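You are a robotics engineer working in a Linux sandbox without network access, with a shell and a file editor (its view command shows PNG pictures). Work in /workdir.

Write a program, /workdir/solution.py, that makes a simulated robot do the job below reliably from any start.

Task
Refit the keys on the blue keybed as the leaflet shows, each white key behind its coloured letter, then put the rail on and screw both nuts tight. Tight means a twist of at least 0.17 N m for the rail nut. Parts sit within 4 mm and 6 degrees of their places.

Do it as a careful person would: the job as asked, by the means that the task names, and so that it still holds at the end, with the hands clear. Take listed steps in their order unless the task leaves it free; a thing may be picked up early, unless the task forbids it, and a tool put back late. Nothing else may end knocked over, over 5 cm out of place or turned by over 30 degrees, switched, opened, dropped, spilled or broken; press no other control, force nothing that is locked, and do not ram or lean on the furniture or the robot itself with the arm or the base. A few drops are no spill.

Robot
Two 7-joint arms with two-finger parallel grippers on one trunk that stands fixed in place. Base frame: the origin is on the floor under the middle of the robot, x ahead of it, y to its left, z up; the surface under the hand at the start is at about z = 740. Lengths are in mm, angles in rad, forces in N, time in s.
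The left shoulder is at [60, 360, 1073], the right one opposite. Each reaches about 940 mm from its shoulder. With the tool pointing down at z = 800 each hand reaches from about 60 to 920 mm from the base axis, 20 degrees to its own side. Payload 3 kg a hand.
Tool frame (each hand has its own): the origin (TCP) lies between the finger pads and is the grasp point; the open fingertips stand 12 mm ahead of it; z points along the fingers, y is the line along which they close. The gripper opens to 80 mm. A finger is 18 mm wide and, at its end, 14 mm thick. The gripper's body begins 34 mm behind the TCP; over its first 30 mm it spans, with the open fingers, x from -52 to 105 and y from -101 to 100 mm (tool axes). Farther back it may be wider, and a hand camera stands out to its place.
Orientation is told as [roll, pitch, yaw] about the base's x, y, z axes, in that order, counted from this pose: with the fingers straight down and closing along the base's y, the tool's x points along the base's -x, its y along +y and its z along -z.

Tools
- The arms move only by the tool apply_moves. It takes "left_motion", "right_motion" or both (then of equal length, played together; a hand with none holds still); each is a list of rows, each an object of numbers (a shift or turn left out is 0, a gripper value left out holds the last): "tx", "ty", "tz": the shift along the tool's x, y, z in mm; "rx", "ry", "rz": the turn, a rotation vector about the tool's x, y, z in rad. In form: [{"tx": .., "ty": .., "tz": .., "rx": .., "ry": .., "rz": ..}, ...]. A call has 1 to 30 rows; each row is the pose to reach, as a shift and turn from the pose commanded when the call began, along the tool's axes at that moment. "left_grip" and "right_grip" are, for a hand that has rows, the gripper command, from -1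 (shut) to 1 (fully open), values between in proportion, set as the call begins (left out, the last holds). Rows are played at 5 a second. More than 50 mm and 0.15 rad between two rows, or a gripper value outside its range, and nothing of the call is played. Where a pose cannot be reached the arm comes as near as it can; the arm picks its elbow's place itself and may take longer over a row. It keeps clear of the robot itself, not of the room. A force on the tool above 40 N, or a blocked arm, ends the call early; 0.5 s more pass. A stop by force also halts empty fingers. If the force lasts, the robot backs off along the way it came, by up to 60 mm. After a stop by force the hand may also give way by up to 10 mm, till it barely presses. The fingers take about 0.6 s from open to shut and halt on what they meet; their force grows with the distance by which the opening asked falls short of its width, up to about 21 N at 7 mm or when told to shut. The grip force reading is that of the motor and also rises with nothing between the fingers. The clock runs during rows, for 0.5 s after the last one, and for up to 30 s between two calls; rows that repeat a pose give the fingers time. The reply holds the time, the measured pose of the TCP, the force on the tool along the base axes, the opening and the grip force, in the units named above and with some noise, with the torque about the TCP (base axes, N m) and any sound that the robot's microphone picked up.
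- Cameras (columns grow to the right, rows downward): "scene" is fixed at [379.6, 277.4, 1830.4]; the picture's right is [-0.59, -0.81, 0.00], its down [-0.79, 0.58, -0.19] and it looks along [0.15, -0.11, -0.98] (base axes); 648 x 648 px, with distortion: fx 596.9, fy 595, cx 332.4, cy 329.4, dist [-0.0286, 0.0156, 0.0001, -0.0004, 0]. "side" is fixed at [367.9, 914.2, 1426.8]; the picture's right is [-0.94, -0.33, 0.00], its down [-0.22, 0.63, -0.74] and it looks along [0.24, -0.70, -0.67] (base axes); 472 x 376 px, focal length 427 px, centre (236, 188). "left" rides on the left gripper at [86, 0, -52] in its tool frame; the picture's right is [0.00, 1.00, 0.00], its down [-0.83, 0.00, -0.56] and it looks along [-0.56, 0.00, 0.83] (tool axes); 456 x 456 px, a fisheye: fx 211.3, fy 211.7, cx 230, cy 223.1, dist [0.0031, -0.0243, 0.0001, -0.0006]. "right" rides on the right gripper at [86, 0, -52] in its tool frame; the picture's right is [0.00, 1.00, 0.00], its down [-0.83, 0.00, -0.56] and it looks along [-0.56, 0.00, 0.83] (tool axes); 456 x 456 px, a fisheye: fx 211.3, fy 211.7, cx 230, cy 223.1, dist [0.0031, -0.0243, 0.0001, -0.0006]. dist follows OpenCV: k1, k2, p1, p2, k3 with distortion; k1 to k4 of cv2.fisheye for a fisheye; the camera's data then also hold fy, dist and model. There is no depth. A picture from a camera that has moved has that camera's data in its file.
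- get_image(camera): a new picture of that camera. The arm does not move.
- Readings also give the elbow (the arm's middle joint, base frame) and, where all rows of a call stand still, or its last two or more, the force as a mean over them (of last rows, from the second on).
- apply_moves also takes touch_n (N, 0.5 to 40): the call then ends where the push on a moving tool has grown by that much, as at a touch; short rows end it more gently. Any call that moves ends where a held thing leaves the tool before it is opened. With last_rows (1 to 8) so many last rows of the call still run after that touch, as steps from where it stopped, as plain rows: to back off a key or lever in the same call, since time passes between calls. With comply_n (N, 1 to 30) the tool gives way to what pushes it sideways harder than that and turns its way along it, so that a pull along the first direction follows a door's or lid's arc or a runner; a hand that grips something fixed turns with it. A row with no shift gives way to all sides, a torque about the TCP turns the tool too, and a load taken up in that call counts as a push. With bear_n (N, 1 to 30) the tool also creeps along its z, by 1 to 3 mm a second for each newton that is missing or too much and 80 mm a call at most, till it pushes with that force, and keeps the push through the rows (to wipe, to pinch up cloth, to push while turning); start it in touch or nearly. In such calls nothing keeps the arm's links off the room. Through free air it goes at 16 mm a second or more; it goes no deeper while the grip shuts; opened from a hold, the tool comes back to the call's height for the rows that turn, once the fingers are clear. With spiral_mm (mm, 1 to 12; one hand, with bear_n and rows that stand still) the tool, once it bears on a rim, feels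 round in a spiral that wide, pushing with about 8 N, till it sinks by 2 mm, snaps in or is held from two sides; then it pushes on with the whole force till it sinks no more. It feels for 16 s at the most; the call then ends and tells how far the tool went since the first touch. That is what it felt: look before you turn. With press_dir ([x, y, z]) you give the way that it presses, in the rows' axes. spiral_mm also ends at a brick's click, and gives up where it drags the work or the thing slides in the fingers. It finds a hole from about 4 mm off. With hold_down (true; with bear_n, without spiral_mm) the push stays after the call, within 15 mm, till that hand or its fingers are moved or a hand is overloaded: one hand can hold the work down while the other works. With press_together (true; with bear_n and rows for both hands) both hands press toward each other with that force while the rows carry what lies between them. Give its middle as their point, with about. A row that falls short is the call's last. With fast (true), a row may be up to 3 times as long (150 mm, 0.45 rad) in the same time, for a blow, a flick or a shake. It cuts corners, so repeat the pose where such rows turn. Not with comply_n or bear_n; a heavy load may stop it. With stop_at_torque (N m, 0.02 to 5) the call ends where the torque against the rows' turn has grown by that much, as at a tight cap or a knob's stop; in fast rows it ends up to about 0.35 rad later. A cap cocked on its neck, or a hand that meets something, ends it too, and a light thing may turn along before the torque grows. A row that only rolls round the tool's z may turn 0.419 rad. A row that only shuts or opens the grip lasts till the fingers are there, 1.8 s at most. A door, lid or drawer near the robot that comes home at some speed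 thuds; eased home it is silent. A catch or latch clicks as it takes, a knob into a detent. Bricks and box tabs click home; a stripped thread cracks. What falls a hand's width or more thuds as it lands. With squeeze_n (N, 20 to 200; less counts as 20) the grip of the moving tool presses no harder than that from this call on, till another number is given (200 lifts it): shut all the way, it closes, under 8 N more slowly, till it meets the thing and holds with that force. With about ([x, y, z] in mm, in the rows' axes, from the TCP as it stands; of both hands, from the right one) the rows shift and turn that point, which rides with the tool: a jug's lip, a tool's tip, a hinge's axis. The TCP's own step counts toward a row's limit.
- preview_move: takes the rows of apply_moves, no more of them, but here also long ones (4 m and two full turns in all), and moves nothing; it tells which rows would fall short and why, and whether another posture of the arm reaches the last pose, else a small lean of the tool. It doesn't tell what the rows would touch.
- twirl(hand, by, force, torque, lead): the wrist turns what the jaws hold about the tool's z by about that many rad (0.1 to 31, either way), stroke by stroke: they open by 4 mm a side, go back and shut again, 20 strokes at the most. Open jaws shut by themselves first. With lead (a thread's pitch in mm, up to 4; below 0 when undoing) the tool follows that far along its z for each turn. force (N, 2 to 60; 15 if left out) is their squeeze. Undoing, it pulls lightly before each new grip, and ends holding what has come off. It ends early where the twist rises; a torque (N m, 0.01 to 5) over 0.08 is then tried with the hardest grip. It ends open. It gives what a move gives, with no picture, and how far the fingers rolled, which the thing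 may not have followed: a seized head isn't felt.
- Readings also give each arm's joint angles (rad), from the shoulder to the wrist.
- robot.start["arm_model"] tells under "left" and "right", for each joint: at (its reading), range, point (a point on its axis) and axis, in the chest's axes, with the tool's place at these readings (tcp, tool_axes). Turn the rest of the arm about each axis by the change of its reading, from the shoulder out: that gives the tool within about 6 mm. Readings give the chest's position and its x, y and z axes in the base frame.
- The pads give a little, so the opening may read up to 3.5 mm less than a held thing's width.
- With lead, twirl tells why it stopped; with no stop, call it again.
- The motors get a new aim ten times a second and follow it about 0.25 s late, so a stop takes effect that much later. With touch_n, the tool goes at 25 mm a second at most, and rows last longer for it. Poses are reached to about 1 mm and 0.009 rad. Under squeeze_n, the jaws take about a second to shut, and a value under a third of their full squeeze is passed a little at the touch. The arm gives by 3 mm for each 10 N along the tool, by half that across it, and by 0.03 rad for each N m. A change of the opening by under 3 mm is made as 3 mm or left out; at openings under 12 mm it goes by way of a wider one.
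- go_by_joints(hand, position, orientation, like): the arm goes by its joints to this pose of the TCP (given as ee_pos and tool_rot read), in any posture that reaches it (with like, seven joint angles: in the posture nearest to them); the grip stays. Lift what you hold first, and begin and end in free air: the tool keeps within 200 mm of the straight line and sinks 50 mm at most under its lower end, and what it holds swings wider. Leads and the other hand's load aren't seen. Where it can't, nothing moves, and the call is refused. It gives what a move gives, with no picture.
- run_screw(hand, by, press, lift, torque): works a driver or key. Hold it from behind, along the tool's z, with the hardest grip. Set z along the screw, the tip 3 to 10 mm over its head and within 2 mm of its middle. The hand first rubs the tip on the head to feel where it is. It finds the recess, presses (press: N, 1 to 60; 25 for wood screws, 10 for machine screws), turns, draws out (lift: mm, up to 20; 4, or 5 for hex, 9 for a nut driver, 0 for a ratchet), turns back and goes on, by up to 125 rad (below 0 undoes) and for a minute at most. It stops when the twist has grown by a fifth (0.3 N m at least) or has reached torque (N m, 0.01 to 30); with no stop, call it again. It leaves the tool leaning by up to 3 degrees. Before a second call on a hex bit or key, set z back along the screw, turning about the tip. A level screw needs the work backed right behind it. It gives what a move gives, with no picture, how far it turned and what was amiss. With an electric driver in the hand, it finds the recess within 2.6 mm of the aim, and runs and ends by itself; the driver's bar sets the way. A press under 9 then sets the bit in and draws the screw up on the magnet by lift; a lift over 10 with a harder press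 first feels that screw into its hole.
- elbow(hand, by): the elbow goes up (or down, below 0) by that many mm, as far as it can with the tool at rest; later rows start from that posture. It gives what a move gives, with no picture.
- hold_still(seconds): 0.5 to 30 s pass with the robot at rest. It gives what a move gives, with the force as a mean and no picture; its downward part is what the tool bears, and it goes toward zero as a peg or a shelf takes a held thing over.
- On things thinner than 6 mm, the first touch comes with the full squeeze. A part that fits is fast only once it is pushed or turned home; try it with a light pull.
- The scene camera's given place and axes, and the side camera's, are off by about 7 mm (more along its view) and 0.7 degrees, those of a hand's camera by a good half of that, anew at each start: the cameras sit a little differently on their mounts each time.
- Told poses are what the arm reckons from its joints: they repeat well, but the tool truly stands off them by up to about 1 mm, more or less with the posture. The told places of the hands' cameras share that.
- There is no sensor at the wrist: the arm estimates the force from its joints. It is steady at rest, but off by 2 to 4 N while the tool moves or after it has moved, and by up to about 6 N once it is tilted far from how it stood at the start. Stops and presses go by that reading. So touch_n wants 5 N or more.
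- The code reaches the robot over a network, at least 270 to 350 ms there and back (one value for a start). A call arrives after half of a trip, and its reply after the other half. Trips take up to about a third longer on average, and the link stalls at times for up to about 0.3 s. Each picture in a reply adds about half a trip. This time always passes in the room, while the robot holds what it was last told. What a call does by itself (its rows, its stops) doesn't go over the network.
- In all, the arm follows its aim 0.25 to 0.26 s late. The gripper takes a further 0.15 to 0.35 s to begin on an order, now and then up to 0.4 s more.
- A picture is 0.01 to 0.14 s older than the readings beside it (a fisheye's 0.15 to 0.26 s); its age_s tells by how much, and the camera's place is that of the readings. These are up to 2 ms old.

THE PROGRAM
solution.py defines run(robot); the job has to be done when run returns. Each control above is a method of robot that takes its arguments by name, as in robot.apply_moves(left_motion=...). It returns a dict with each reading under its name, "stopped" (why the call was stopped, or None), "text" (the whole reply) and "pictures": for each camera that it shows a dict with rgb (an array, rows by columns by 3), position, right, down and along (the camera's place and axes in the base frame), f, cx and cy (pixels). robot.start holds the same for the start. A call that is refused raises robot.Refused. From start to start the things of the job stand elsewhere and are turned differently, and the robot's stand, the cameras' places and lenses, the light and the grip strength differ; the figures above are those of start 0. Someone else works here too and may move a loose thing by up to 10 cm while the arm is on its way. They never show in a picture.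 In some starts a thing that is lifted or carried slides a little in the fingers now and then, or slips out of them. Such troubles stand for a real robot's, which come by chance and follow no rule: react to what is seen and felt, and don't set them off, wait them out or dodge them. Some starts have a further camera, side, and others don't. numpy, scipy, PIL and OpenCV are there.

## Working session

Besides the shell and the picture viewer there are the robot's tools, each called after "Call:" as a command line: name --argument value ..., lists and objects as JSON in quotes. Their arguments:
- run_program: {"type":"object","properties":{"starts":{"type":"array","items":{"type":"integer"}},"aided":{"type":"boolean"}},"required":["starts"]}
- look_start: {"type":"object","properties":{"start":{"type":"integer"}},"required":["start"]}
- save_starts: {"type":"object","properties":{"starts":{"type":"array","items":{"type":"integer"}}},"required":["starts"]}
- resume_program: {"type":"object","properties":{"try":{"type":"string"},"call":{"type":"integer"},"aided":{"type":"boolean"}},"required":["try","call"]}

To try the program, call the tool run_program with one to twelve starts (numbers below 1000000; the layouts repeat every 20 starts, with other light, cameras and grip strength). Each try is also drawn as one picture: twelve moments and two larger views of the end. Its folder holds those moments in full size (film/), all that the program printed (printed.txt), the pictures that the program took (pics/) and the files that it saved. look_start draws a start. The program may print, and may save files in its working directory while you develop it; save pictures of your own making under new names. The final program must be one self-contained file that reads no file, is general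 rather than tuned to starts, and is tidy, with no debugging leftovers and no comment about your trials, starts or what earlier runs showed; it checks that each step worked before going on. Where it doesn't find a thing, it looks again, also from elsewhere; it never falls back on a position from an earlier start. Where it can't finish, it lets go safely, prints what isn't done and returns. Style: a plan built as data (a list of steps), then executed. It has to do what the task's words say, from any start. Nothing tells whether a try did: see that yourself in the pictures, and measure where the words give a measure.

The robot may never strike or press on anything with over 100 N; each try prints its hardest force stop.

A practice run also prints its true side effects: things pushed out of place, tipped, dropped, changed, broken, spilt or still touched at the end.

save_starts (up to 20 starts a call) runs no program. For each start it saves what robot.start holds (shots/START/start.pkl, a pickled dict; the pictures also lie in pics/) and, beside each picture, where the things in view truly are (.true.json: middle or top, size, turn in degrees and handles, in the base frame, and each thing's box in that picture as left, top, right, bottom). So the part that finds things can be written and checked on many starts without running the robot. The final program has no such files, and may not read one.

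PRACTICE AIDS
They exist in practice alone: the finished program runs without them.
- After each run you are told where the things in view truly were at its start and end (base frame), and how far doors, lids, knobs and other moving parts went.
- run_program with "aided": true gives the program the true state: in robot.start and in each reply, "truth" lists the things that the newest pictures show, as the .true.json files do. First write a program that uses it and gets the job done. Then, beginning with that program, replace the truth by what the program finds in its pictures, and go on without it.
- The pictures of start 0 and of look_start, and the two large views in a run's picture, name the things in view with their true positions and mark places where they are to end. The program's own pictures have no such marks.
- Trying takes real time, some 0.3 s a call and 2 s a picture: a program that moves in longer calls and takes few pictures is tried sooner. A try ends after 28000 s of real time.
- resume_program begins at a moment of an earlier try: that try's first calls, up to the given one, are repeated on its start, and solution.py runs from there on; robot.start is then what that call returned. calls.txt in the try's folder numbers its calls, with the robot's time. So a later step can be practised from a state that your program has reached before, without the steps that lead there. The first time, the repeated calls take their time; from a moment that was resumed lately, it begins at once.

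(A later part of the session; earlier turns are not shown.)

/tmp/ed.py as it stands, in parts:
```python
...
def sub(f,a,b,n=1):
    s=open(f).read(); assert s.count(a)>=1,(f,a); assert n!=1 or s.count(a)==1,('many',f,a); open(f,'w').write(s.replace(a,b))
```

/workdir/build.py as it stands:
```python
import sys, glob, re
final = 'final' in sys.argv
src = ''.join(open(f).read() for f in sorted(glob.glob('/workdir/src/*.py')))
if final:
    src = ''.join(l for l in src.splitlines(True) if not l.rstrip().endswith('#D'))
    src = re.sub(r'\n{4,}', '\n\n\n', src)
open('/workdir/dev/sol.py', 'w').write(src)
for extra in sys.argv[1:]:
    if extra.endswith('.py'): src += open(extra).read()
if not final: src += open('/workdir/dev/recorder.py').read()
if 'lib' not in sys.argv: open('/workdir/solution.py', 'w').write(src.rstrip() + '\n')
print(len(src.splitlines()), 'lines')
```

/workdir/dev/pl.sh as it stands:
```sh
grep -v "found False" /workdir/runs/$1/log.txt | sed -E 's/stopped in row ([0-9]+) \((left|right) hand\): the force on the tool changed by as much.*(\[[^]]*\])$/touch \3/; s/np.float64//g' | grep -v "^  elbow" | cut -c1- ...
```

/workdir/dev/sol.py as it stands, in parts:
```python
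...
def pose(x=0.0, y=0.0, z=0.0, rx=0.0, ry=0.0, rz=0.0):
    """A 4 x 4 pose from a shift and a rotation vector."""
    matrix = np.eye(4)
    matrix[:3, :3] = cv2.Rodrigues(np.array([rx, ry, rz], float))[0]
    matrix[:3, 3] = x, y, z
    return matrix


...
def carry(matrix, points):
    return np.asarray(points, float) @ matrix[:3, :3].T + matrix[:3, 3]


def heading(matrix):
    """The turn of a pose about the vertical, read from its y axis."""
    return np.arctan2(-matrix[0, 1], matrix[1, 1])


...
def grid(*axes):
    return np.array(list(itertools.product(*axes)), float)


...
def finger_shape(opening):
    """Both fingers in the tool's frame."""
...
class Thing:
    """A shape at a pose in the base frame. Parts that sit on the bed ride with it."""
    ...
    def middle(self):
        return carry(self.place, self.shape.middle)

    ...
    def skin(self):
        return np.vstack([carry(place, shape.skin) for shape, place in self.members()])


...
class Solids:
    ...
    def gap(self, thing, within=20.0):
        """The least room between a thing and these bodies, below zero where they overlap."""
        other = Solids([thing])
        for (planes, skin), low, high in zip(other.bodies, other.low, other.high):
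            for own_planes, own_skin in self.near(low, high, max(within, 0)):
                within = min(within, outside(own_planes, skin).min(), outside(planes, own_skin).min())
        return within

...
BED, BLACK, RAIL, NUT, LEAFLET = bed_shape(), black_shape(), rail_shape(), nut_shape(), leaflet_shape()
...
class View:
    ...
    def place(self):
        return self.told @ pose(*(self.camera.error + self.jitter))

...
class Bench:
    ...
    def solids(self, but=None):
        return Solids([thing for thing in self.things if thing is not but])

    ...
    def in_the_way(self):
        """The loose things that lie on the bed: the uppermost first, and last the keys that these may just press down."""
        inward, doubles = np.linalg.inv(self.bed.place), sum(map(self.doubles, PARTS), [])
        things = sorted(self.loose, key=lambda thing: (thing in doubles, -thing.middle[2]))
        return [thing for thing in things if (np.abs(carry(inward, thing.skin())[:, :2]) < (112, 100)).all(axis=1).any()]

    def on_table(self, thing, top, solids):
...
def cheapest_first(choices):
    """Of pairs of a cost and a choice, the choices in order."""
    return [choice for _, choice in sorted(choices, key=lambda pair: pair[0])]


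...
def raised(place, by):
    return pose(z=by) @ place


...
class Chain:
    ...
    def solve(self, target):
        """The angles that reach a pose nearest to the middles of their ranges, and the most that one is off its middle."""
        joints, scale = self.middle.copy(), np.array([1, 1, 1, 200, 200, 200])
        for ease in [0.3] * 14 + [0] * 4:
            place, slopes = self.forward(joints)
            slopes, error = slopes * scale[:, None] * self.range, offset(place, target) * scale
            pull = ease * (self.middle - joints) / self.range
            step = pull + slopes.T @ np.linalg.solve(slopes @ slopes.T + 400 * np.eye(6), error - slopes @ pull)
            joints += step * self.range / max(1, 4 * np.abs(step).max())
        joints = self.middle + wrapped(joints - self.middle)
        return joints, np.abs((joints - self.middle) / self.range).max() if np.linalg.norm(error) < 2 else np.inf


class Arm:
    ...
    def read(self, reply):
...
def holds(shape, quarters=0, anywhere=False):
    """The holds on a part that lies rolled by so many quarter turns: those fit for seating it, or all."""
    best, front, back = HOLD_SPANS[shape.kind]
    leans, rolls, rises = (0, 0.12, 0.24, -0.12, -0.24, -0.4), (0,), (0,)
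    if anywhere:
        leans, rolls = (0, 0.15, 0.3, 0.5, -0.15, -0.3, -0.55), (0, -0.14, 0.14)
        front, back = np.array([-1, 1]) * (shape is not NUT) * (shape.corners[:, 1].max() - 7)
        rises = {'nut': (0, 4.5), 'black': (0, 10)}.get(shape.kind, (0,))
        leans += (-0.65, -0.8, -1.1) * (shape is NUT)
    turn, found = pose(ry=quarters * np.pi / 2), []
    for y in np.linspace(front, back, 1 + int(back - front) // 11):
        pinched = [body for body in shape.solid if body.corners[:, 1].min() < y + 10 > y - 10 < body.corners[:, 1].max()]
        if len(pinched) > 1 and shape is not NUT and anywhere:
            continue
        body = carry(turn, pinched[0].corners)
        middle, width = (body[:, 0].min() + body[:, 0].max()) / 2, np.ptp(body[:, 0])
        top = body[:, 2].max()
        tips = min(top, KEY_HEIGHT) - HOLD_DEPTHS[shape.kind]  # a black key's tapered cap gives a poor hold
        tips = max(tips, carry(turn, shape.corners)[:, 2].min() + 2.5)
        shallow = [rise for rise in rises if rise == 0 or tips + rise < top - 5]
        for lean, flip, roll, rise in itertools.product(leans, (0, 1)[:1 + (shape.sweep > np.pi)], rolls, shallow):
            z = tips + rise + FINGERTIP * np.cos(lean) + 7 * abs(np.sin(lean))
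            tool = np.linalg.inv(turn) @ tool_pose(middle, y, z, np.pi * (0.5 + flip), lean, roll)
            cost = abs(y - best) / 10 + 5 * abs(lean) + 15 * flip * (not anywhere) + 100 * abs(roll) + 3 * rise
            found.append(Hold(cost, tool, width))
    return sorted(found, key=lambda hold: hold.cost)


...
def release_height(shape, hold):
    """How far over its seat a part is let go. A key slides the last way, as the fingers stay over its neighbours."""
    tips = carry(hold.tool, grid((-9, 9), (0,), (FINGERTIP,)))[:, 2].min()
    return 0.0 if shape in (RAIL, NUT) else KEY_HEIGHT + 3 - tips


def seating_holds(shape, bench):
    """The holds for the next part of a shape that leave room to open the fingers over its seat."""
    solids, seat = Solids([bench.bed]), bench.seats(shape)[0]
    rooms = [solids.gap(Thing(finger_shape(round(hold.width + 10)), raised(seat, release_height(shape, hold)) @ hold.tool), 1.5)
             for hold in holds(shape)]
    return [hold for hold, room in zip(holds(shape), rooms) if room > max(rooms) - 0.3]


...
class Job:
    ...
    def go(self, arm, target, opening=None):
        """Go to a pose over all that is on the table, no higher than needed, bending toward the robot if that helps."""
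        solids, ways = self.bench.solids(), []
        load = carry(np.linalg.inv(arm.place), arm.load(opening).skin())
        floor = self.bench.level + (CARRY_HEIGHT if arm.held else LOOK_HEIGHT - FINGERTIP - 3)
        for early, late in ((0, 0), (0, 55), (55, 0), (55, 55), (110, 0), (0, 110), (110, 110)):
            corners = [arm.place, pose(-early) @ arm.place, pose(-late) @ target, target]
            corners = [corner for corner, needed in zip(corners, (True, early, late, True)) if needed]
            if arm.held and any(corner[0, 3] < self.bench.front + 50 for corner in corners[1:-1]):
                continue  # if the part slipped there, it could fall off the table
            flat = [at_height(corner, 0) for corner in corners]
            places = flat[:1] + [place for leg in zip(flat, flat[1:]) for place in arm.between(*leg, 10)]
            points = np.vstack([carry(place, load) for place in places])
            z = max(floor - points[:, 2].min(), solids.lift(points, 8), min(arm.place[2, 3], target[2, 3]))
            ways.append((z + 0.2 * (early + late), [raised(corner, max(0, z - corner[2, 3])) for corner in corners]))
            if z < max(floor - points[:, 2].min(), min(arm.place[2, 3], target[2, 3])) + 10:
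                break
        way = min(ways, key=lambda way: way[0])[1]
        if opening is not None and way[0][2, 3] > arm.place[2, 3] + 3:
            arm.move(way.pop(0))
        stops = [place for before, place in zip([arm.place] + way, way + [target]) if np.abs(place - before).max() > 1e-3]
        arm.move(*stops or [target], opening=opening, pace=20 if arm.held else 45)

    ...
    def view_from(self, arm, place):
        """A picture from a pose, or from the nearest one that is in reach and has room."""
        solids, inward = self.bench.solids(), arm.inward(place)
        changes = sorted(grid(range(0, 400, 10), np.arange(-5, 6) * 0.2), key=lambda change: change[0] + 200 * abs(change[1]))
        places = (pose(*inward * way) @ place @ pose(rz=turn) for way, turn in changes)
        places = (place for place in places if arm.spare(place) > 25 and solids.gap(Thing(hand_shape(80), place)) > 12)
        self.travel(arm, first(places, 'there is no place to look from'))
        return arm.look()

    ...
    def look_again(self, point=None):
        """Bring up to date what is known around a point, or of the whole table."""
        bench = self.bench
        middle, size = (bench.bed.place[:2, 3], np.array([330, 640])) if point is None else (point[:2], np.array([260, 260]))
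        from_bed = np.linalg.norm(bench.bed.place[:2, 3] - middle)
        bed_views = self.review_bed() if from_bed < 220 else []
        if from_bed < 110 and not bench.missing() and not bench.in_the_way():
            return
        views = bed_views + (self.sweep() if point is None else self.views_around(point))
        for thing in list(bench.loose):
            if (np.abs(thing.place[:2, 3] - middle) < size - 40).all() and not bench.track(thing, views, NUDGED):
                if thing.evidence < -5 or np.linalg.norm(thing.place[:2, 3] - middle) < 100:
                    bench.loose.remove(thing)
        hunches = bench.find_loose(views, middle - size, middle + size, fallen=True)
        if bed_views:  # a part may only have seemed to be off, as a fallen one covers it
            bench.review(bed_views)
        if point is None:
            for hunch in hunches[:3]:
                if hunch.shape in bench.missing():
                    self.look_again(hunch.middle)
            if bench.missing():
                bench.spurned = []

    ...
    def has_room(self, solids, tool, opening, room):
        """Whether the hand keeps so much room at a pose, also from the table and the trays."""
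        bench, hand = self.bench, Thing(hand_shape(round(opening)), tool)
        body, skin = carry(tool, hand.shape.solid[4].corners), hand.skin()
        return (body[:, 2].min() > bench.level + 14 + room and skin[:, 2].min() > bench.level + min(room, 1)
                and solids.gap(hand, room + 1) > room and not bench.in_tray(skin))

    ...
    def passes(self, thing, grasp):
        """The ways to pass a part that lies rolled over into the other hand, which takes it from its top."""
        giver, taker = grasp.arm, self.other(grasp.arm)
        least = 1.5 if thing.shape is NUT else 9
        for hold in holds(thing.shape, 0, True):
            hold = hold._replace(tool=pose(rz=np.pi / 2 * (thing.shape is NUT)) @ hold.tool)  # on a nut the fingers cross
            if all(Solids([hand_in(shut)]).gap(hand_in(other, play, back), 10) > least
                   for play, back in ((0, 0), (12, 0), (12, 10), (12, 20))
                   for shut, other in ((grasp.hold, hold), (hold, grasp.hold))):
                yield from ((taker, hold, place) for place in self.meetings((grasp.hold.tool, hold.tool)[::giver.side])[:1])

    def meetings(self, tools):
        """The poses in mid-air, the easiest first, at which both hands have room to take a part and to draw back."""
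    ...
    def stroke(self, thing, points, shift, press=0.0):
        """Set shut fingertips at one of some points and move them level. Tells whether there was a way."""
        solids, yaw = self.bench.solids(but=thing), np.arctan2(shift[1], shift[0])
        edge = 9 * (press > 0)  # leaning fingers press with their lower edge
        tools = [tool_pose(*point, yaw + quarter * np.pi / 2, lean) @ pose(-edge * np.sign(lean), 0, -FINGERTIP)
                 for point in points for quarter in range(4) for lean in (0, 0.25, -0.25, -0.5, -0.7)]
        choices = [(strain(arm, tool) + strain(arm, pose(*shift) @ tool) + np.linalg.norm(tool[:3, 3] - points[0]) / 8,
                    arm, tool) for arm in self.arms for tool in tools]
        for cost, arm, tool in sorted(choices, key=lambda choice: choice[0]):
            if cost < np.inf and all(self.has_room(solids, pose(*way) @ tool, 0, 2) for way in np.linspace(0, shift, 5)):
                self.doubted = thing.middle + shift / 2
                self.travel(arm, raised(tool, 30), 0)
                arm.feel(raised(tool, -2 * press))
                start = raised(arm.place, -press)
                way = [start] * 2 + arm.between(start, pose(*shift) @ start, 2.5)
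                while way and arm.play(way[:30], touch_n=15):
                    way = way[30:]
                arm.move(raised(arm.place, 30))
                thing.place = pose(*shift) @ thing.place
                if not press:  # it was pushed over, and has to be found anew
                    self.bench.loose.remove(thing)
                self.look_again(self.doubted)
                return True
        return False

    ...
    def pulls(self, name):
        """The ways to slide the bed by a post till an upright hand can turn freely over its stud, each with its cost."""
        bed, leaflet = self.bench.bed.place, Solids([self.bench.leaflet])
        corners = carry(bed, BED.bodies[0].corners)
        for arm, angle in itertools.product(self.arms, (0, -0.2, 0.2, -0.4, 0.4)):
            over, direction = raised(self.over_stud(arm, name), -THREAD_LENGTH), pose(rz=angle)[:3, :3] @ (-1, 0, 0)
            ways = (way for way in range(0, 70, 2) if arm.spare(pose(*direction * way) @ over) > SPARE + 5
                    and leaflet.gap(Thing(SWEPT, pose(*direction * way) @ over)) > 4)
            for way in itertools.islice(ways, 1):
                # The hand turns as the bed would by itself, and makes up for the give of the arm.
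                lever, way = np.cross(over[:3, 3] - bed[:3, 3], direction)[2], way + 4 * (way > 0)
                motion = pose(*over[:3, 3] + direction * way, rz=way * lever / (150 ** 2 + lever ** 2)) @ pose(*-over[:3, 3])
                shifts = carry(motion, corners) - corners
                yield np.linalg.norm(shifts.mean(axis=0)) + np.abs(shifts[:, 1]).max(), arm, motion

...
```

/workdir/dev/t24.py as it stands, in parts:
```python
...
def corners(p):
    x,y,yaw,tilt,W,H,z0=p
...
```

```bash
cd /workdir; python3 - <<'E'
exec(open('/tmp/ed.py').read())
a,d,e,f='src/a_head.py','src/d_bench.py','src/e_arm.py','src/f_job.py'
sub(a,'''def heading(matrix):
    """The turn of a pose about the vertical, read from its y axis."""
    return np.arctan2(-matrix[0, 1], matrix[1, 1])
''','''def heading(matrix):  #D
    return np.arctan2(-matrix[0, 1], matrix[1, 1])  #D
''')
sub(d,'"""The loose things that lie on the bed: the uppermost first, and last the keys that these may just press down."""',
 '"""The loose things on the bed: the uppermost first, and last the keys that these may just press down."""')
sub(d,'''        return [thing for thing in things if (np.abs(carry(inward, thing.skin())[:, :2]) < (112, 100)).all(axis=1).any()]''',
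'''        return [thing for thing in things
                if (np.abs(carry(inward, thing.skin())[:, :2]) < (112, 100)).all(axis=1).any()]''')
sub(e,'"""The angles that reach a pose nearest to the middles of their ranges, and the most that one is off its middle."""',
 '"""The angles for a pose that keep nearest to their middles, and the largest share of a range they use."""')
sub(e,'''        pinched = [body for body in shape.solid if body.corners[:, 1].min() < y + 10 > y - 10 < body.corners[:, 1].max()]''',
'''        pinched = [body for body in shape.solid if body.corners[:, 1].min() - 10 < y < body.corners[:, 1].max() + 10]''')
sub(e,'''    rooms = [solids.gap(Thing(finger_shape(round(hold.width + 10)), raised(seat, release_height(shape, hold)) @ hold.tool), 1.5)
             for hold in holds(shape)]
''','''    opened = [Thing(finger_shape(round(hold.width + 10)), raised(seat, release_height(shape, hold)) @ hold.tool)
              for hold in holds(shape)]
    rooms = [solids.gap(fingers, 1.5) for fingers in opened]
''')
sub(f,'''        stops = [place for before, place in zip([arm.place] + way, way + [target]) if np.abs(place - before).max() > 1e-3]''',
'''        stops = [end for start, end in zip([arm.place] + way, way + [target]) if np.abs(end - start).max() > 1e-3]''')
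sub(f,'''        changes = sorted(grid(range(0, 400, 10), np.arange(-5, 6) * 0.2), key=lambda change: change[0] + 200 * abs(change[1]))
''','''        changes = cheapest_first((way + 200 * abs(turn), (way, turn))
                                 for way, turn in grid(range(0, 400, 10), np.arange(-5, 6) * 0.2))
''')
sub(f,'''        middle, size = (bench.bed.place[:2, 3], np.array([330, 640])) if point is None else (point[:2], np.array([260, 260]))
''','''        middle = bench.bed.place[:2, 3] if point is None else point[:2]
        size = np.array((330, 640) if point is None else (260, 260))
''')
sub(f,'''        least = 1.5 if thing.shape is NUT else 9
        for hold in holds(thing.shape, 0, True):
            hold = hold._replace(tool=pose(rz=np.pi / 2 * (thing.shape is NUT)) @ hold.tool)  # on a nut the fingers cross
''','''        least, turn = (1.5, np.pi / 2) if thing.shape is NUT else (9, 0)  # on a nut the fingers cross
        for hold in holds(thing.shape, 0, True):
            hold = hold._replace(tool=pose(rz=turn) @ hold.tool)
''')
sub(f,'''                yield from ((taker, hold, place) for place in self.meetings((grasp.hold.tool, hold.tool)[::giver.side])[:1])
''','''                for place in self.meetings((grasp.hold.tool, hold.tool)[::giver.side])[:1]:
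                    yield taker, hold, place
''')
sub(f,'''            if cost < np.inf and all(self.has_room(solids, pose(*way) @ tool, 0, 2) for way in np.linspace(0, shift, 5)):
''','''            passed = (pose(*way) @ tool for way in np.linspace(0, shift, 5))
            if cost < np.inf and all(self.has_room(solids, place, 0, 2) for place in passed):
''')
sub(f,'"""The ways to slide the bed by a post till an upright hand can turn freely over its stud, each with its cost."""',
 '"""The ways to slide the bed by a post till an upright hand can turn freely over its stud, with costs."""')
sub(f,'''                motion = pose(*over[:3, 3] + direction * way, rz=way * lever / (150 ** 2 + lever ** 2)) @ pose(*-over[:3, 3])
''','''                turn = way * lever / (150 ** 2 + lever ** 2)
                motion = pose(*over[:3, 3] + direction * way, rz=turn) @ pose(*-over[:3, 3])
''')
E
python3 build.py final lib; awk 'length>120{print FILENAME":"FNR": "length": "$0}' dev/sol.py; grep -n "print(" dev/sol.py; python3 build.py lib; cd dev; (timeout 560 python3 mock.py "range(0,10)" 2>&1 | cut -c1-200 > /tmp/ma.txt &) ; timeout 560 python3 mock.py "range(10,20)" 2>&1 | cut -c1-200 >/tmp/mb.txt; sleep 15; cat /tmp/ma.txt /tmp/mb.txt
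```

```text
1883 lines
1848:                print(f'{step.title}: {trouble}')
1859:                    print(f'clear the hands: {trouble}')
1883:    print('Not done: ' + '; '.join(left) if left else 'Done.')
1980 lines
0  OK seated 16 clock 917 calls 342 pics 90 carries 17 spare 14 cpu 18 [] []
1  OK seated 16 clock 954 calls 373 pics 98 carries 20 spare 13 cpu 19 [] []
2  OK seated 16 clock 894 calls 328 pics 87 carries 16 spare 24 cpu 17 [] []
3  OK seated 16 clock 950 calls 352 pics 92 carries 18 spare 13 cpu 21 [] []
4  OK seated 16 clock 984 calls 367 pics 94 carries 19 spare 13 cpu 21 [] []
5  OK seated 16 clock 903 calls 340 pics 90 carries 17 spare 28 cpu 18 [] []
6  OK seated 16 clock 863 calls 322 pics 87 carries 16 spare 38 cpu 17 [] []
7  OK seated 16 clock 897 calls 321 pics 87 carries 16 spare 26 cpu 18 [] []
8  OK seated 16 clock 887 calls 326 pics 87 carries 16 spare 14 cpu 18 [] []
9  OK seated 16 clock 838 calls 317 pics 87 carries 16 spare 39 cpu 17 [] []
10  OK seated 16 clock 854 calls 320 pics 87 carries 16 spare 20 cpu 16 [] []
11  OK seated 16 clock 824 calls 314 pics 87 carries 16 spare 22 cpu 15 [] []
12  OK seated 16 clock 853 calls 322 pics 87 carries 16 spare 43 cpu 16 [] []
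13  OK seated 16 clock 1022 calls 376 pics 95 carries 19 spare 18 cpu 22 [] []
14  OK seated 16 clock 914 calls 341 pics 90 carries 17 spare 16 cpu 18 [] []
15  OK seated 16 clock 936 calls 351 pics 92 carries 18 spare 23 cpu 18 [] []
16  OK seated 16 clock 847 calls 319 pics 87 carries 16 spare 40 cpu 17 [] []
17  OK seated 16 clock 911 calls 340 pics 90 carries 17 spare 17 cpu 18 [] []
18  OK seated 16 clock 853 calls 320 pics 87 carries 16 spare 14 cpu 17 [] []
19  OK seated 16 clock 858 calls 322 pics 87 carries 16 spare 21 cpu 17 [] []
```

```bash
cd /workdir; python3 build.py; rm -rf src_031; cp -r src src_031; df -h /workdir | tail -1
```

```text
1980 lines
/dev/vda        252G  4.8G   77G   6% /
```

Call:
run_program --starts '[300,301,302,303,304,305,306,307]'

```text
start 300: the program ran to its end; ended at 1248 s after 481 calls; force stops 0; side effects: none; picture: runs/031_start300/film.png
truly, at the start (base frame, mm): blue keybed middle [689.0, 141.0, 781.0], turned -94.0 degrees; red dot key middle [620.0, -127.0, 759.0], turned -90.0 degrees; black key middle [631.0, 516.0, 764.0], turned -91.0 degrees; orange dot key middle [604.0, 470.0, 759.0], turned -91.0 degrees; black key middle [646.0, -80.0, 764.0], turned -90.0 degrees; yellow dot key middle [600.0, 329.0, 759.0], turned -91.0 degrees; green dot key middle [620.0, -268.0, 759.0], turned -90.0 degrees; black key middle [627.0, 375.0, 764.0], turned -91.0 degrees; teal dot key middle [640.0, 581.0, 759.0], turned -90.0 degrees; black key middle [646.0, -221.0, 764.0], turned -90.0 degrees; blue dot key middle [643.0, -31.0, 759.0], turned 85.0 degrees; black key middle [780.0, -94.0, 764.0], turned 0.0 degrees; purple dot key middle [609.0, -168.0, 759.0], turned 88.0 degrees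; pink dot key middle [603.0, 423.0, 759.0], turned -91.0 degrees; key rail middle [763.0, 442.0, 763.0], turned -91.0 degrees; rail nut middle [780.0, -210.0, 756.0], turned -90.0 degrees
truly, at the end (base frame, mm): blue keybed middle [689.0, 140.0, 781.0], turned -94.0 degrees; red dot key middle [701.0, 222.0, 777.0], turned -94.0 degrees; black key middle [727.0, 211.0, 782.0], turned -94.0 degrees; orange dot key middle [701.0, 198.0, 777.0], turned -94.0 degrees; black key middle [722.0, 142.0, 782.0], turned -94.0 degrees; yellow dot key middle [699.0, 175.0, 777.0], turned -94.0 degrees; green dot key middle [697.0, 152.0, 777.0], turned -94.0 degrees; black key middle [724.0, 183.0, 782.0], turned -94.0 degrees; teal dot key middle [695.0, 128.0, 777.0], turned -94.0 degrees; black key middle [718.0, 88.0, 782.0], turned -94.0 degrees; blue dot key middle [694.0, 105.0, 777.0], turned -94.0 degrees; black key middle [721.0, 115.0, 782.0], turned -94.0 degrees; purple dot key middle [693.0, 81.0, 777.0], turned -94.0 degrees; pink dot key middle [690.0, 58.0, 777.0], turned -94.0 degrees; key rail middle [771.0, 134.0, 805.0], turned -94.0 degrees; rail nut middle [778.0, 243.0, 818.0], turned -140.0 degrees
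fit the black key A sharp: the part slipped out of the fingers
put the left nut on: the part slipped out of the fingers
real 1156 cpu 112

start 301: the program ran to its end; ended at 1231 s after 465 calls; force stops 0; side effects: none; picture: runs/031_start301/film.png
truly, at the start (base frame, mm): blue keybed middle [749.0, 195.0, 781.0], turned -95.0 degrees; red dot key middle [670.0, -77.0, 759.0], turned -90.0 degrees; black key middle [671.0, 578.0, 764.0], turned -88.0 degrees; orange dot key middle [647.0, 531.0, 759.0], turned -88.0 degrees; black key middle [696.0, -30.0, 764.0], turned -90.0 degrees; yellow dot key middle [651.0, 390.0, 759.0], turned -88.0 degrees; green dot key middle [670.0, -218.0, 759.0], turned -90.0 degrees; black key middle [675.0, 437.0, 764.0], turned -88.0 degrees; teal dot key middle [644.0, 625.0, 759.0], turned -88.0 degrees; black key middle [696.0, -171.0, 764.0], turned -90.0 degrees; blue dot key middle [670.0, 17.0, 759.0], turned -90.0 degrees; black key middle [830.0, -44.0, 764.0], turned 0.0 degrees; purple dot key middle [670.0, -124.0, 759.0], turned -90.0 degrees; pink dot key middle [648.0, 484.0, 759.0], turned -88.0 degrees; key rail middle [807.0, 512.0, 763.0], turned -88.0 degrees; rail nut middle [830.0, -160.0, 756.0], turned -90.0 degrees
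truly, at the end (base frame, mm): blue keybed middle [732.0, 197.0, 781.0], turned -101.0 degrees; red dot key middle [755.0, 276.0, 777.0], turned -101.0 degrees; black key middle [779.0, 262.0, 782.0], turned -101.0 degrees; orange dot key middle [751.0, 253.0, 777.0], turned -101.0 degrees; black key middle [765.0, 194.0, 782.0], turned -101.0 degrees; yellow dot key middle [746.0, 230.0, 777.0], turned -101.0 degrees; green dot key middle [742.0, 207.0, 777.0], turned -101.0 degrees; black key middle [775.0, 234.0, 782.0], turned -101.0 degrees; teal dot key middle [738.0, 184.0, 777.0], turned -101.0 degrees; black key middle [755.0, 141.0, 782.0], turned -101.0 degrees; blue dot key middle [733.0, 161.0, 777.0], turned -101.0 degrees; black key middle [760.0, 168.0, 782.0], turned -101.0 degrees; purple dot key middle [728.0, 138.0, 777.0], turned -101.0 degrees; pink dot key middle [724.0, 115.0, 777.0], turned -101.0 degrees; key rail middle [813.0, 181.0, 805.0], turned -101.0 degrees; rail nut middle [834.0, 288.0, 818.0], turned -150.0 degrees

real 1108 cpu 71

start 302: the program ran to its end; ended at 1131 s after 402 calls; force stops 0; side effects: none; picture: runs/031_start302/film.png
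truly, at the start (base frame, mm): blue keybed middle [651.0, 1.0, 781.0], turned -96.0 degrees; red dot key middle [570.0, -277.0, 759.0], turned -90.0 degrees; black key middle [596.0, 371.0, 764.0], turned -90.0 degrees; orange dot key middle [570.0, 324.0, 759.0], turned -90.0 degrees; black key middle [596.0, -230.0, 764.0], turned -90.0 degrees; yellow dot key middle [570.0, 183.0, 759.0], turned -90.0 degrees; green dot key middle [572.0, -420.0, 759.0], turned 83.0 degrees; black key middle [596.0, 230.0, 764.0], turned -90.0 degrees; teal dot key middle [570.0, 418.0, 759.0], turned -90.0 degrees; black key middle [596.0, -371.0, 764.0], turned -90.0 degrees; blue dot key middle [570.0, -183.0, 759.0], turned -90.0 degrees; black key middle [730.0, -244.0, 764.0], turned 0.0 degrees; purple dot key middle [570.0, -324.0, 759.0], turned -90.0 degrees; pink dot key middle [570.0, 277.0, 759.0], turned -90.0 degrees; key rail middle [730.0, 300.0, 763.0], turned -90.0 degrees; rail nut middle [730.0, -360.0, 756.0], turned -90.0 degrees
truly, at the end (base frame, mm): blue keybed middle [650.0, 0.0, 781.0], turned -96.0 degrees; red dot key middle [666.0, 81.0, 777.0], turned -96.0 degrees; black key middle [691.0, 70.0, 782.0], turned -96.0 degrees; orange dot key middle [664.0, 58.0, 777.0], turned -96.0 degrees; black key middle [679.0, -53.0, 782.0], turned -95.0 degrees; yellow dot key middle [662.0, 34.0, 777.0], turned -96.0 degrees; green dot key middle [659.0, 11.0, 777.0], turned -96.0 degrees; black key middle [688.0, 41.0, 782.0], turned -96.0 degrees; teal dot key middle [657.0, -12.0, 777.0], turned -96.0 degrees; black key middle [682.0, -26.0, 782.0], turned -96.0 degrees; blue dot key middle [655.0, -36.0, 777.0], turned -96.0 degrees; black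 key middle [685.0, 0.0, 782.0], turned -96.0 degrees; purple dot key middle [652.0, -59.0, 777.0], turned -96.0 degrees; pink dot key middle [650.0, -82.0, 777.0], turned -96.0 degrees; key rail middle [733.0, -8.0, 805.0], turned -96.0 degrees; rail nut middle [743.0, 99.0, 818.0], turned -83.0 degrees

real 1014 cpu 67

start 303: the program ran to its end; ended at 1181 s after 446 calls; force stops 0; side effects: none; picture: runs/031_start303/film.png
truly, at the start (base frame, mm): blue keybed middle [717.0, 44.0, 781.0], turned -92.0 degrees; red dot key middle [670.0, -227.0, 759.0], turned -90.0 degrees; black key middle [698.0, 427.0, 764.0], turned -90.0 degrees; orange dot key middle [672.0, 380.0, 759.0], turned -90.0 degrees; black key middle [696.0, -180.0, 764.0], turned -90.0 degrees; yellow dot key middle [671.0, 239.0, 759.0], turned -90.0 degrees; green dot key middle [670.0, -367.0, 759.0], turned -90.0 degrees; black key middle [697.0, 286.0, 764.0], turned -90.0 degrees; teal dot key middle [672.0, 474.0, 759.0], turned -90.0 degrees; black key middle [696.0, -321.0, 764.0], turned -90.0 degrees; blue dot key middle [670.0, -133.0, 759.0], turned -90.0 degrees; black key middle [830.0, -194.0, 764.0], turned 0.0 degrees; purple dot key middle [670.0, -274.0, 759.0], turned -90.0 degrees; pink dot key middle [672.0, 333.0, 759.0], turned -90.0 degrees; key rail middle [832.0, 356.0, 763.0], turned -90.0 degrees; rail nut middle [830.0, -310.0, 756.0], turned -90.0 degrees
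truly, at the end (base frame, mm): blue keybed middle [713.0, 42.0, 781.0], turned -94.0 degrees; red dot key middle [727.0, 123.0, 777.0], turned -94.0 degrees; black key middle [752.0, 112.0, 782.0], turned -94.0 degrees; orange dot key middle [725.0, 100.0, 777.0], turned -94.0 degrees; black key middle [746.0, 16.0, 782.0], turned -94.0 degrees; yellow dot key middle [724.0, 76.0, 777.0], turned -94.0 degrees; green dot key middle [723.0, 53.0, 777.0], turned -94.0 degrees; black key middle [751.0, 84.0, 782.0], turned -94.0 degrees; teal dot key middle [720.0, 30.0, 777.0], turned -94.0 degrees; black key middle [747.0, 43.0, 782.0], turned -94.0 degrees; blue dot key middle [718.0, 6.0, 777.0], turned -94.0 degrees; black key middle [744.0, -11.0, 782.0], turned -94.0 degrees; purple dot key middle [717.0, -17.0, 777.0], turned -94.0 degrees; pink dot key middle [716.0, -41.0, 777.0], turned -94.0 degrees; key rail middle [796.0, 36.0, 805.0], turned -94.0 degrees; rail nut middle [803.0, 144.0, 818.0], turned -108.0 degrees
fit the white key G: the part is not between the fingers
real 1060 cpu 73

start 304: the program ran to its end; ended at 1504 s after 633 calls; force stops 0; side effects: none; picture: runs/031_start304/film.png
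truly, at the start (base frame, mm): blue keybed middle [748.0, -14.0, 781.0], turned -92.0 degrees; red dot key middle [670.0, -277.0, 759.0], turned -90.0 degrees; black key middle [671.0, 379.0, 764.0], turned -87.0 degrees; orange dot key middle [647.0, 331.0, 759.0], turned -87.0 degrees; black key middle [696.0, -230.0, 764.0], turned -90.0 degrees; yellow dot key middle [653.0, 190.0, 759.0], turned -87.0 degrees; green dot key middle [670.0, -417.0, 759.0], turned -90.0 degrees; black key middle [677.0, 238.0, 764.0], turned -87.0 degrees; teal dot key middle [643.0, 425.0, 759.0], turned -87.0 degrees; black key middle [696.0, -371.0, 764.0], turned -90.0 degrees; blue dot key middle [670.0, -183.0, 759.0], turned -90.0 degrees; black key middle [830.0, -244.0, 764.0], turned 0.0 degrees; purple dot key middle [670.0, -324.0, 759.0], turned -90.0 degrees; pink dot key middle [649.0, 284.0, 759.0], turned -87.0 degrees; key rail middle [808.0, 314.0, 763.0], turned -87.0 degrees; rail nut middle [830.0, -360.0, 756.0], turned -90.0 degrees
truly, at the end (base frame, mm): blue keybed middle [723.0, -19.0, 781.0], turned -88.0 degrees; red dot key middle [728.0, 63.0, 777.0], turned -88.0 degrees; black key middle [755.0, 55.0, 782.0], turned -88.0 degrees; orange dot key middle [730.0, 40.0, 777.0], turned -88.0 degrees; black key middle [757.0, -41.0, 782.0], turned -88.0 degrees; yellow dot key middle [729.0, 16.0, 777.0], turned -88.0 degrees; green dot key middle [730.0, -7.0, 777.0], turned -88.0 degrees; black key middle [756.0, 27.0, 782.0], turned -88.0 degrees; teal dot key middle [731.0, -30.0, 777.0], turned -88.0 degrees; black key middle [757.0, -15.0, 782.0], turned -88.0 degrees; blue dot key middle [732.0, -54.0, 777.0], turned -88.0 degrees;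 black key middle [758.0, -68.0, 782.0], turned -88.0 degrees; purple dot key middle [733.0, -77.0, 777.0], turned -88.0 degrees; pink dot key middle [733.0, -101.0, 777.0], turned -88.0 degrees; key rail middle [806.0, -17.0, 805.0], turned -88.0 degrees; rail nut middle [802.0, 92.0, 818.0], turned -73.0 degrees
fit the black key C sharp: the part is not between the fingers
fit the black key D sharp: the part does not go onto its pins
fit the black key D sharp: the part does not go onto its pins
fit the black key D sharp: the part is not between the fingers
real 1310 cpu 80

start 305: the program ran to its end; ended at 1118 s after 421 calls; force stops 0; side effects: none; picture: runs/031_start305/film.png
truly, at the start (base frame, mm): blue keybed middle [658.0, 85.0, 781.0], turned -91.0 degrees; red dot key middle [570.0, -177.0, 759.0], turned -90.0 degrees; black key middle [587.0, 468.0, 764.0], turned -86.0 degrees; orange dot key middle [564.0, 420.0, 759.0], turned -86.0 degrees; black key middle [596.0, -130.0, 764.0], turned -90.0 degrees; yellow dot key middle [573.0, 279.0, 759.0], turned -86.0 degrees; green dot key middle [570.0, -318.0, 759.0], turned -90.0 degrees; black key middle [596.0, 328.0, 764.0], turned -86.0 degrees; teal dot key middle [558.0, 514.0, 759.0], turned -86.0 degrees; black key middle [596.0, -271.0, 764.0], turned -90.0 degrees; blue dot key middle [570.0, -83.0, 759.0], turned -90.0 degrees; black key middle [730.0, -144.0, 764.0], turned 0.0 degrees; purple dot key middle [570.0, -224.0, 759.0], turned -90.0 degrees; pink dot key middle [567.0, 373.0, 759.0], turned -86.0 degrees; key rail middle [726.0, 407.0, 763.0], turned -86.0 degrees; rail nut middle [730.0, -260.0, 756.0], turned -90.0 degrees
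truly, at the end (base frame, mm): blue keybed middle [658.0, 86.0, 781.0], turned -90.0 degrees; red dot key middle [666.0, 168.0, 777.0], turned -91.0 degrees; black key middle [693.0, 158.0, 782.0], turned -90.0 degrees; orange dot key middle [666.0, 144.0, 777.0], turned -91.0 degrees; black key middle [691.0, 89.0, 782.0], turned -91.0 degrees; yellow dot key middle [666.0, 121.0, 777.0], turned -90.0 degrees; green dot key middle [666.0, 97.0, 777.0], turned -90.0 degrees; black key middle [692.0, 130.0, 782.0], turned -90.0 degrees; teal dot key middle [665.0, 74.0, 777.0], turned -91.0 degrees; black key middle [692.0, 35.0, 782.0], turned -91.0 degrees; blue dot key middle [665.0, 50.0, 777.0], turned -90.0 degrees; black key middle [692.0, 62.0, 782.0], turned -91.0 degrees; purple dot key middle [665.0, 27.0, 777.0], turned -91.0 degrees; pink dot key middle [665.0, 4.0, 777.0], turned -91.0 degrees; key rail middle [740.0, 84.0, 805.0], turned -91.0 degrees; rail nut middle [741.0, 193.0, 818.0], turned -99.0 degrees
fit the white key C: the part is not between the fingers
real 1054 cpu 75

start 306: the program ran to its end; ended at 1551 s after 603 calls; force stops 0; side effects: none; picture: runs/031_start306/film.png
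truly, at the start (base frame, mm): blue keybed middle [626.0, 61.0, 781.0], turned -90.0 degrees; red dot key middle [570.0, -227.0, 759.0], turned -90.0 degrees; black key middle [596.0, 421.0, 764.0], turned -90.0 degrees; orange dot key middle [570.0, 374.0, 759.0], turned -90.0 degrees; black key middle [596.0, -180.0, 764.0], turned -90.0 degrees; yellow dot key middle [570.0, 233.0, 759.0], turned -90.0 degrees; green dot key middle [570.0, -367.0, 759.0], turned -90.0 degrees; black key middle [596.0, 280.0, 764.0], turned -90.0 degrees; teal dot key middle [570.0, 468.0, 759.0], turned -90.0 degrees; black key middle [596.0, -321.0, 764.0], turned -90.0 degrees; blue dot key middle [570.0, -133.0, 759.0], turned -90.0 degrees; black key middle [730.0, -194.0, 764.0], turned 0.0 degrees; purple dot key middle [570.0, -274.0, 759.0], turned -90.0 degrees; pink dot key middle [570.0, 327.0, 759.0], turned -90.0 degrees; key rail middle [730.0, 350.0, 763.0], turned -90.0 degrees; rail nut middle [730.0, -310.0, 756.0], turned -90.0 degrees
truly, at the end (base frame, mm): blue keybed middle [625.0, 59.0, 781.0], turned -90.0 degrees; red dot key middle [632.0, 142.0, 777.0], turned -91.0 degrees; black key middle [658.0, 132.0, 782.0], turned -90.0 degrees; orange dot key middle [632.0, 118.0, 777.0], turned -90.0 degrees; black key middle [657.0, 8.0, 782.0], turned -90.0 degrees; yellow dot key middle [633.0, 95.0, 777.0], turned -90.0 degrees; green dot key middle [632.0, 71.0, 777.0], turned -90.0 degrees; black key middle [658.0, 104.0, 782.0], turned -91.0 degrees; teal dot key middle [632.0, 47.0, 777.0], turned -91.0 degrees; black key middle [657.0, 36.0, 782.0], turned -91.0 degrees; blue dot key middle [633.0, 24.0, 777.0], turned -90.0 degrees; black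 key middle [657.0, 63.0, 782.0], turned -91.0 degrees; purple dot key middle [631.0, 0.0, 777.0], turned -90.0 degrees; pink dot key middle [632.0, -23.0, 777.0], turned -90.0 degrees; key rail middle [707.0, 59.0, 805.0], turned -90.0 degrees; rail nut middle [706.0, -49.0, 818.0], turned -122.0 degrees
fit the white key D: the part is not between the fingers
fit the white key F: the part is not to be seen
fit the white key B: the part is not to be seen
fit the white key B: the part is not to be seen
fit the white key B: the part is not where it was
put the left nut on: the keybed is not where it was
put the left nut on: the keybed is not where it was
real 1492 cpu 206

start 307: the program ran to its end; ended at 1082 s after 402 calls; force stops 0; side effects: none; picture: runs/031_start307/film.png
truly, at the start (base frame, mm): blue keybed middle [587.0, 198.0, 781.0], turned 8.0 degrees; red dot key middle [510.0, -78.0, 759.0], turned -90.0 degrees; black key middle [529.0, 568.0, 764.0], turned -90.0 degrees; orange dot key middle [503.0, 521.0, 759.0], turned -90.0 degrees; black key middle [536.0, -31.0, 764.0], turned -90.0 degrees; yellow dot key middle [504.0, 380.0, 759.0], turned -90.0 degrees; green dot key middle [509.0, -219.0, 759.0], turned -90.0 degrees; black key middle [530.0, 427.0, 764.0], turned -90.0 degrees; teal dot key middle [503.0, 615.0, 759.0], turned -90.0 degrees; black key middle [536.0, -172.0, 764.0], turned -90.0 degrees; blue dot key middle [510.0, 16.0, 759.0], turned -90.0 degrees; black key middle [670.0, -46.0, 764.0], turned 0.0 degrees; purple dot key middle [510.0, -125.0, 759.0], turned -90.0 degrees; pink dot key middle [503.0, 474.0, 759.0], turned -90.0 degrees; key rail middle [663.0, 498.0, 763.0], turned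 -90.0 degrees; rail nut middle [670.0, -162.0, 756.0], turned -90.0 degrees
truly, at the end (base frame, mm): blue keybed middle [584.0, 196.0, 781.0], turned 9.0 degrees; red dot key middle [502.0, 190.0, 777.0], turned 9.0 degrees; black key middle [535.0, 223.0, 782.0], turned 9.0 degrees; orange dot key middle [525.0, 194.0, 777.0], turned 9.0 degrees; black key middle [602.0, 234.0, 782.0], turned 9.0 degrees; yellow dot key middle [548.0, 198.0, 777.0], turned 9.0 degrees; green dot key middle [572.0, 201.0, 777.0], turned 9.0 degrees; black key middle [576.0, 228.0, 782.0], turned 9.0 degrees; teal dot key middle [594.0, 205.0, 777.0], turned 9.0 degrees; black key middle [628.0, 237.0, 782.0], turned 9.0 degrees; blue dot key middle [618.0, 209.0, 777.0], turned 9.0 degrees; black key middle [507.0, 218.0, 782.0], turned 9.0 degrees; purple dot key middle [641.0, 213.0, 777.0], turned 9.0 degrees; pink dot key middle [664.0, 216.0, 777.0], turned 9.0 degrees; key rail middle [570.0, 278.0, 805.0], turned 9.0 degrees; rail nut middle [678.0, 295.0, 818.0], turned -70.0 degrees
fit the black key C sharp: the part is not seen to sit on its seat
fit the black key D sharp: the part is not seen to sit on its seat
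fit the black key F sharp: the part is not seen to sit on its seat
real 971 cpu 76
```

```bash
cd /workdir; bash dev/pl.sh 031_start304 "fit the black key C sharp" 170 | head -75
```

```text
fit the black key C sharp 0 385
  pick left moved [ 0.11  -0.262 -0.385 -0.001  0.003 -0.003] match 0.8 hold [  0.     4.   -23.5    0.     0.    -1.57] spare 184
fit the black key C sharp: the part is not between the fingers
fit the black key C sharp 1 399
  look again [670.17  378.611 749.589]
  pick left moved [ 0.204 -0.237  0.145  0.    -0.     0.003] match 0.88 hold [  0.     4.   -23.5    0.     0.    -1.57] spare 183
  between [ 0.642  0.488 -0.532 -0.001 -0.001 -0.019] 0.67
  grip 11.8 23.2
  held [-0.353 -0.076  1.057 -0.003 -0.001 -0.001] 0.68 bed [ 0.267  0.132 -0.403  0.001 -0.001 -0.001] 0.86
  down: rise 12.4 left [-0.1 -0.1  0.6] z 801.7 F [2.8, -0.5, 0.6]
  seated True ((0.71), 5, (0.3)) bed 0.83
fit the black key D sharp 0 437
  pick left moved [ 0.624  0.051 -0.07   0.     0.001  0.012] match 0.86 hold [  0.    37.   -24.82  -0.19  -0.19  -1.56] spare 171
  between [-0.831  1.427 -0.039  0.001 -0.019 -0.001] 0.73
  grip 12.0 23.0
  held [ 1.244 -0.308  0.042  0.041 -0.011 -0.019] 0.82 bed [-0.158 -0.205 -0.138 -0.001  0.001 -0.003] 0.79
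  held [ 0.34  -1.768  0.709  0.004  0.004 -0.   ] 0.73 bed [ 0.038 -0.128  0.179 -0.     0.    -0.   ] 0.76
  STOP left [794.   30.6 813.5] touch [1.6, 0.3, 1.7]
  STOP left [794.9  30.3 812.9] touch [1.8, -1.3, 1.5]
  down: rise 13.7 left [-2.9  0.  -8.5] z 812.9 F [1.8, -1.3, 1.5]
  held [ 0.944  2.766 -1.34   0.008 -0.006  0.003] 0.68 bed [-0.145  0.087  0.019 -0.     0.     0.001] 0.8
  STOP left [792.3  31.3 813.2] touch [0.2, -0.2, 1.2]
  STOP left [791.5  30.9 812.9] touch [0.7, -0.2, 0.3]
  down: rise 12.6 left [-1.9 -0.1 -8.7] z 812.9 F [0.7, -0.2, 0.3]
  held [0. 0. 0. 0. 0. 0.] 0.54 bed [ 0.408 -0.313 -0.306  0.    -0.    -0.   ] 0.79
  STOP left [793.1  30.7 812.4] touch [1.1, -1.6, 1.4]
  STOP left [792.3  30.7 812.3] touch [1.5, -2.7, -0.3]
  down: rise 12.6 left [-1.5  0.1 -8.6] z 812.3 F [1.5, -2.7, -0.3]
  held [-0.282 -0.102 -0.743 -0.008 -0.001 -0.004] 0.57 bed [-0.26   0.22  -0.047  0.    -0.    -0.   ] 0.8
  STOP left [790.4  30.7 812.2] touch [2.5, -2.5, 1.9]
  STOP left [789.9  30.4 812.2] touch [0.5, -1.0, 2.5]
  down: rise 11.6 left [-2.  -0.2 -8.3] z 812.2 F [0.5, -1.0, 2.5]
  held [-0. -0.  0.  0.  0. -0.] 0.56 bed [-0.073 -0.027  0.289 -0.    -0.     0.   ] 0.81
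  STOP left [792.1  29.7 812.3] touch [3.8, -0.7, 1.3]
  STOP left [791.4  29.7 812.3] touch [1.9, -0.9, 1.5]
  down: rise 11.6 left [-2.   0.1 -8.2] z 812.3 F [1.9, -0.9, 1.5]
  held [-0.251 -1.028  0.89  -0.005  0.    -0.006] 0.58 bed [ 0.246  0.332 -0.057  0.     0.     0.   ] 0.82
  held [-0.151 -1.126  0.075  0.     0.001 -0.005] 0.56 bed [-0.257 -0.416 -0.25  -0.001  0.    -0.001] 0.82
  STOP left [793.4  31.6 812.3] touch [1.7, -0.1, 2.3]
  STOP left [793.3  31.7 812.2] touch [2.7, -1.4, 0.9]
  down: rise 12.5 left [-2.  -0.3 -8.4] z 812.2 F [2.7, -1.4, 0.9]
fit the black key D sharp: the part does not go onto its pins
fit the black key D sharp 1 517
  STOP left [715.8 241.3 774.6] touch [1.7, -0.9, 0.2]
  STOP left [715.7 241.2 774.5] touch [1.2, -1.0, 1.1]
  look again [722.847 -18.529 740.36 ]
  pick left moved [-0.723  0.212 -0.776 -0.001 -0.014  0.038] match 0.85 hold [  0.    37.   -24.82  -0.19  -0.19  -1.56] spare 170
  between [ 0.299  0.512 -1.067 -0.    -0.018 -0.008] 0.76
  grip 12.0 23.2
  held [ 1.322 -3.419  0.596  0.048 -0.009 -0.016] 0.74 bed [-0.123  0.084 -0.215  0.     0.    -0.001] 0.81
  held [ 0.214  0.984  0.207 -0.004 -0.009 -0.001] 0.66 bed [ 0.029  0.131  0.224  0.    -0.     0.001] 0.8
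  STOP left [795.1  30.2 813.3] touch [1.3, -0.7, 2.6]
  STOP left [795.4  30.4 812.9] touch [1.4, -1.6, 3.1]
  down: rise 14.2 left [-2.2  0.2 -8.6] z 812.9 F [1.4, -1.6, 3.1]
  held [ 0. -0.  0.  0. -0. -0.] 0.48 bed [ 0.119  0.054 -0.018 -0.    -0.    -0.   ] 0.82
  STOP left [795.8  30.1 812.8] touch [2.1, -2.3, 2.3]
  STOP left [794.8  29.9 812.7] touch [1.2, -2.2, 2.4]
  down: rise 14.2 left [-1.5 -0.2 -8.6] z 812.7 F [1.2, -2.2, 2.4]
  held [-1.25  -1.82  -0.202 -0.006 -0.     0.007] 0.61 bed [-0.084 -0.215 -0.258  0.    -0.     0.   ] 0.83
  STOP left [798.7  29.  811.3] touch [2.9, -2.8, 0.9]
  STOP left [798.2  28.5 811.3] touch [1.5, -1.7, 1.2]
  down: rise 13.8 left [-1.7 -0.3 -7.4] z 811.3 F [1.5, -1.7, 1.2]
  held [-0.134 -1.756 -0.029  0.003 -0.     0.001] 0.57 bed [-0.115  0.018  0.026  0.     0.    -0.001] 0.84
  STOP left [798.1  28.6 811.5] touch [2.0, -0.5, 1.3]
  STOP left [797.3  28.9 811.6] touch [3.4, -1.5, 2.2]
  down: rise 13.9 left [-2.   0.3 -7.6] z 811.6 F [3.4, -1.5, 2.2]
  held [-0. -0.  0.  0. -0. -0.] 0.55 bed [ 0.147 -0.192  0.119 -0.    -0.    -0.   ] 0.82
  STOP left [798.6  26.7 811.3] touch [0.8, -1.7, 0.8]
  STOP left [798.9  26.7 811.3] touch [1.8, 0.0, 1.4]
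  down: rise 13.9 left [-2.1 -0.6 -7.2] z 811.3 F [1.8, 0.0, 1.4]
  held [-0.069 -0.497  1.084 -0.    -0.    -0.001] 0.61 bed [ 0.13  -0.023  0.068 -0.    -0.     0.001] 0.83
  STOP left [799.5  29.1 811.7] touch [2.8, -1.8, 1.4]
  STOP left [798.4  29.7 811.6] touch [2.2, -4.1, -0.1]
  down: rise 15.0 left [-1.3  0.1 -7.6] z 811.6 F [2.2, -4.1, -0.1]
fit the black key D sharp: the part does not go onto its pins
```

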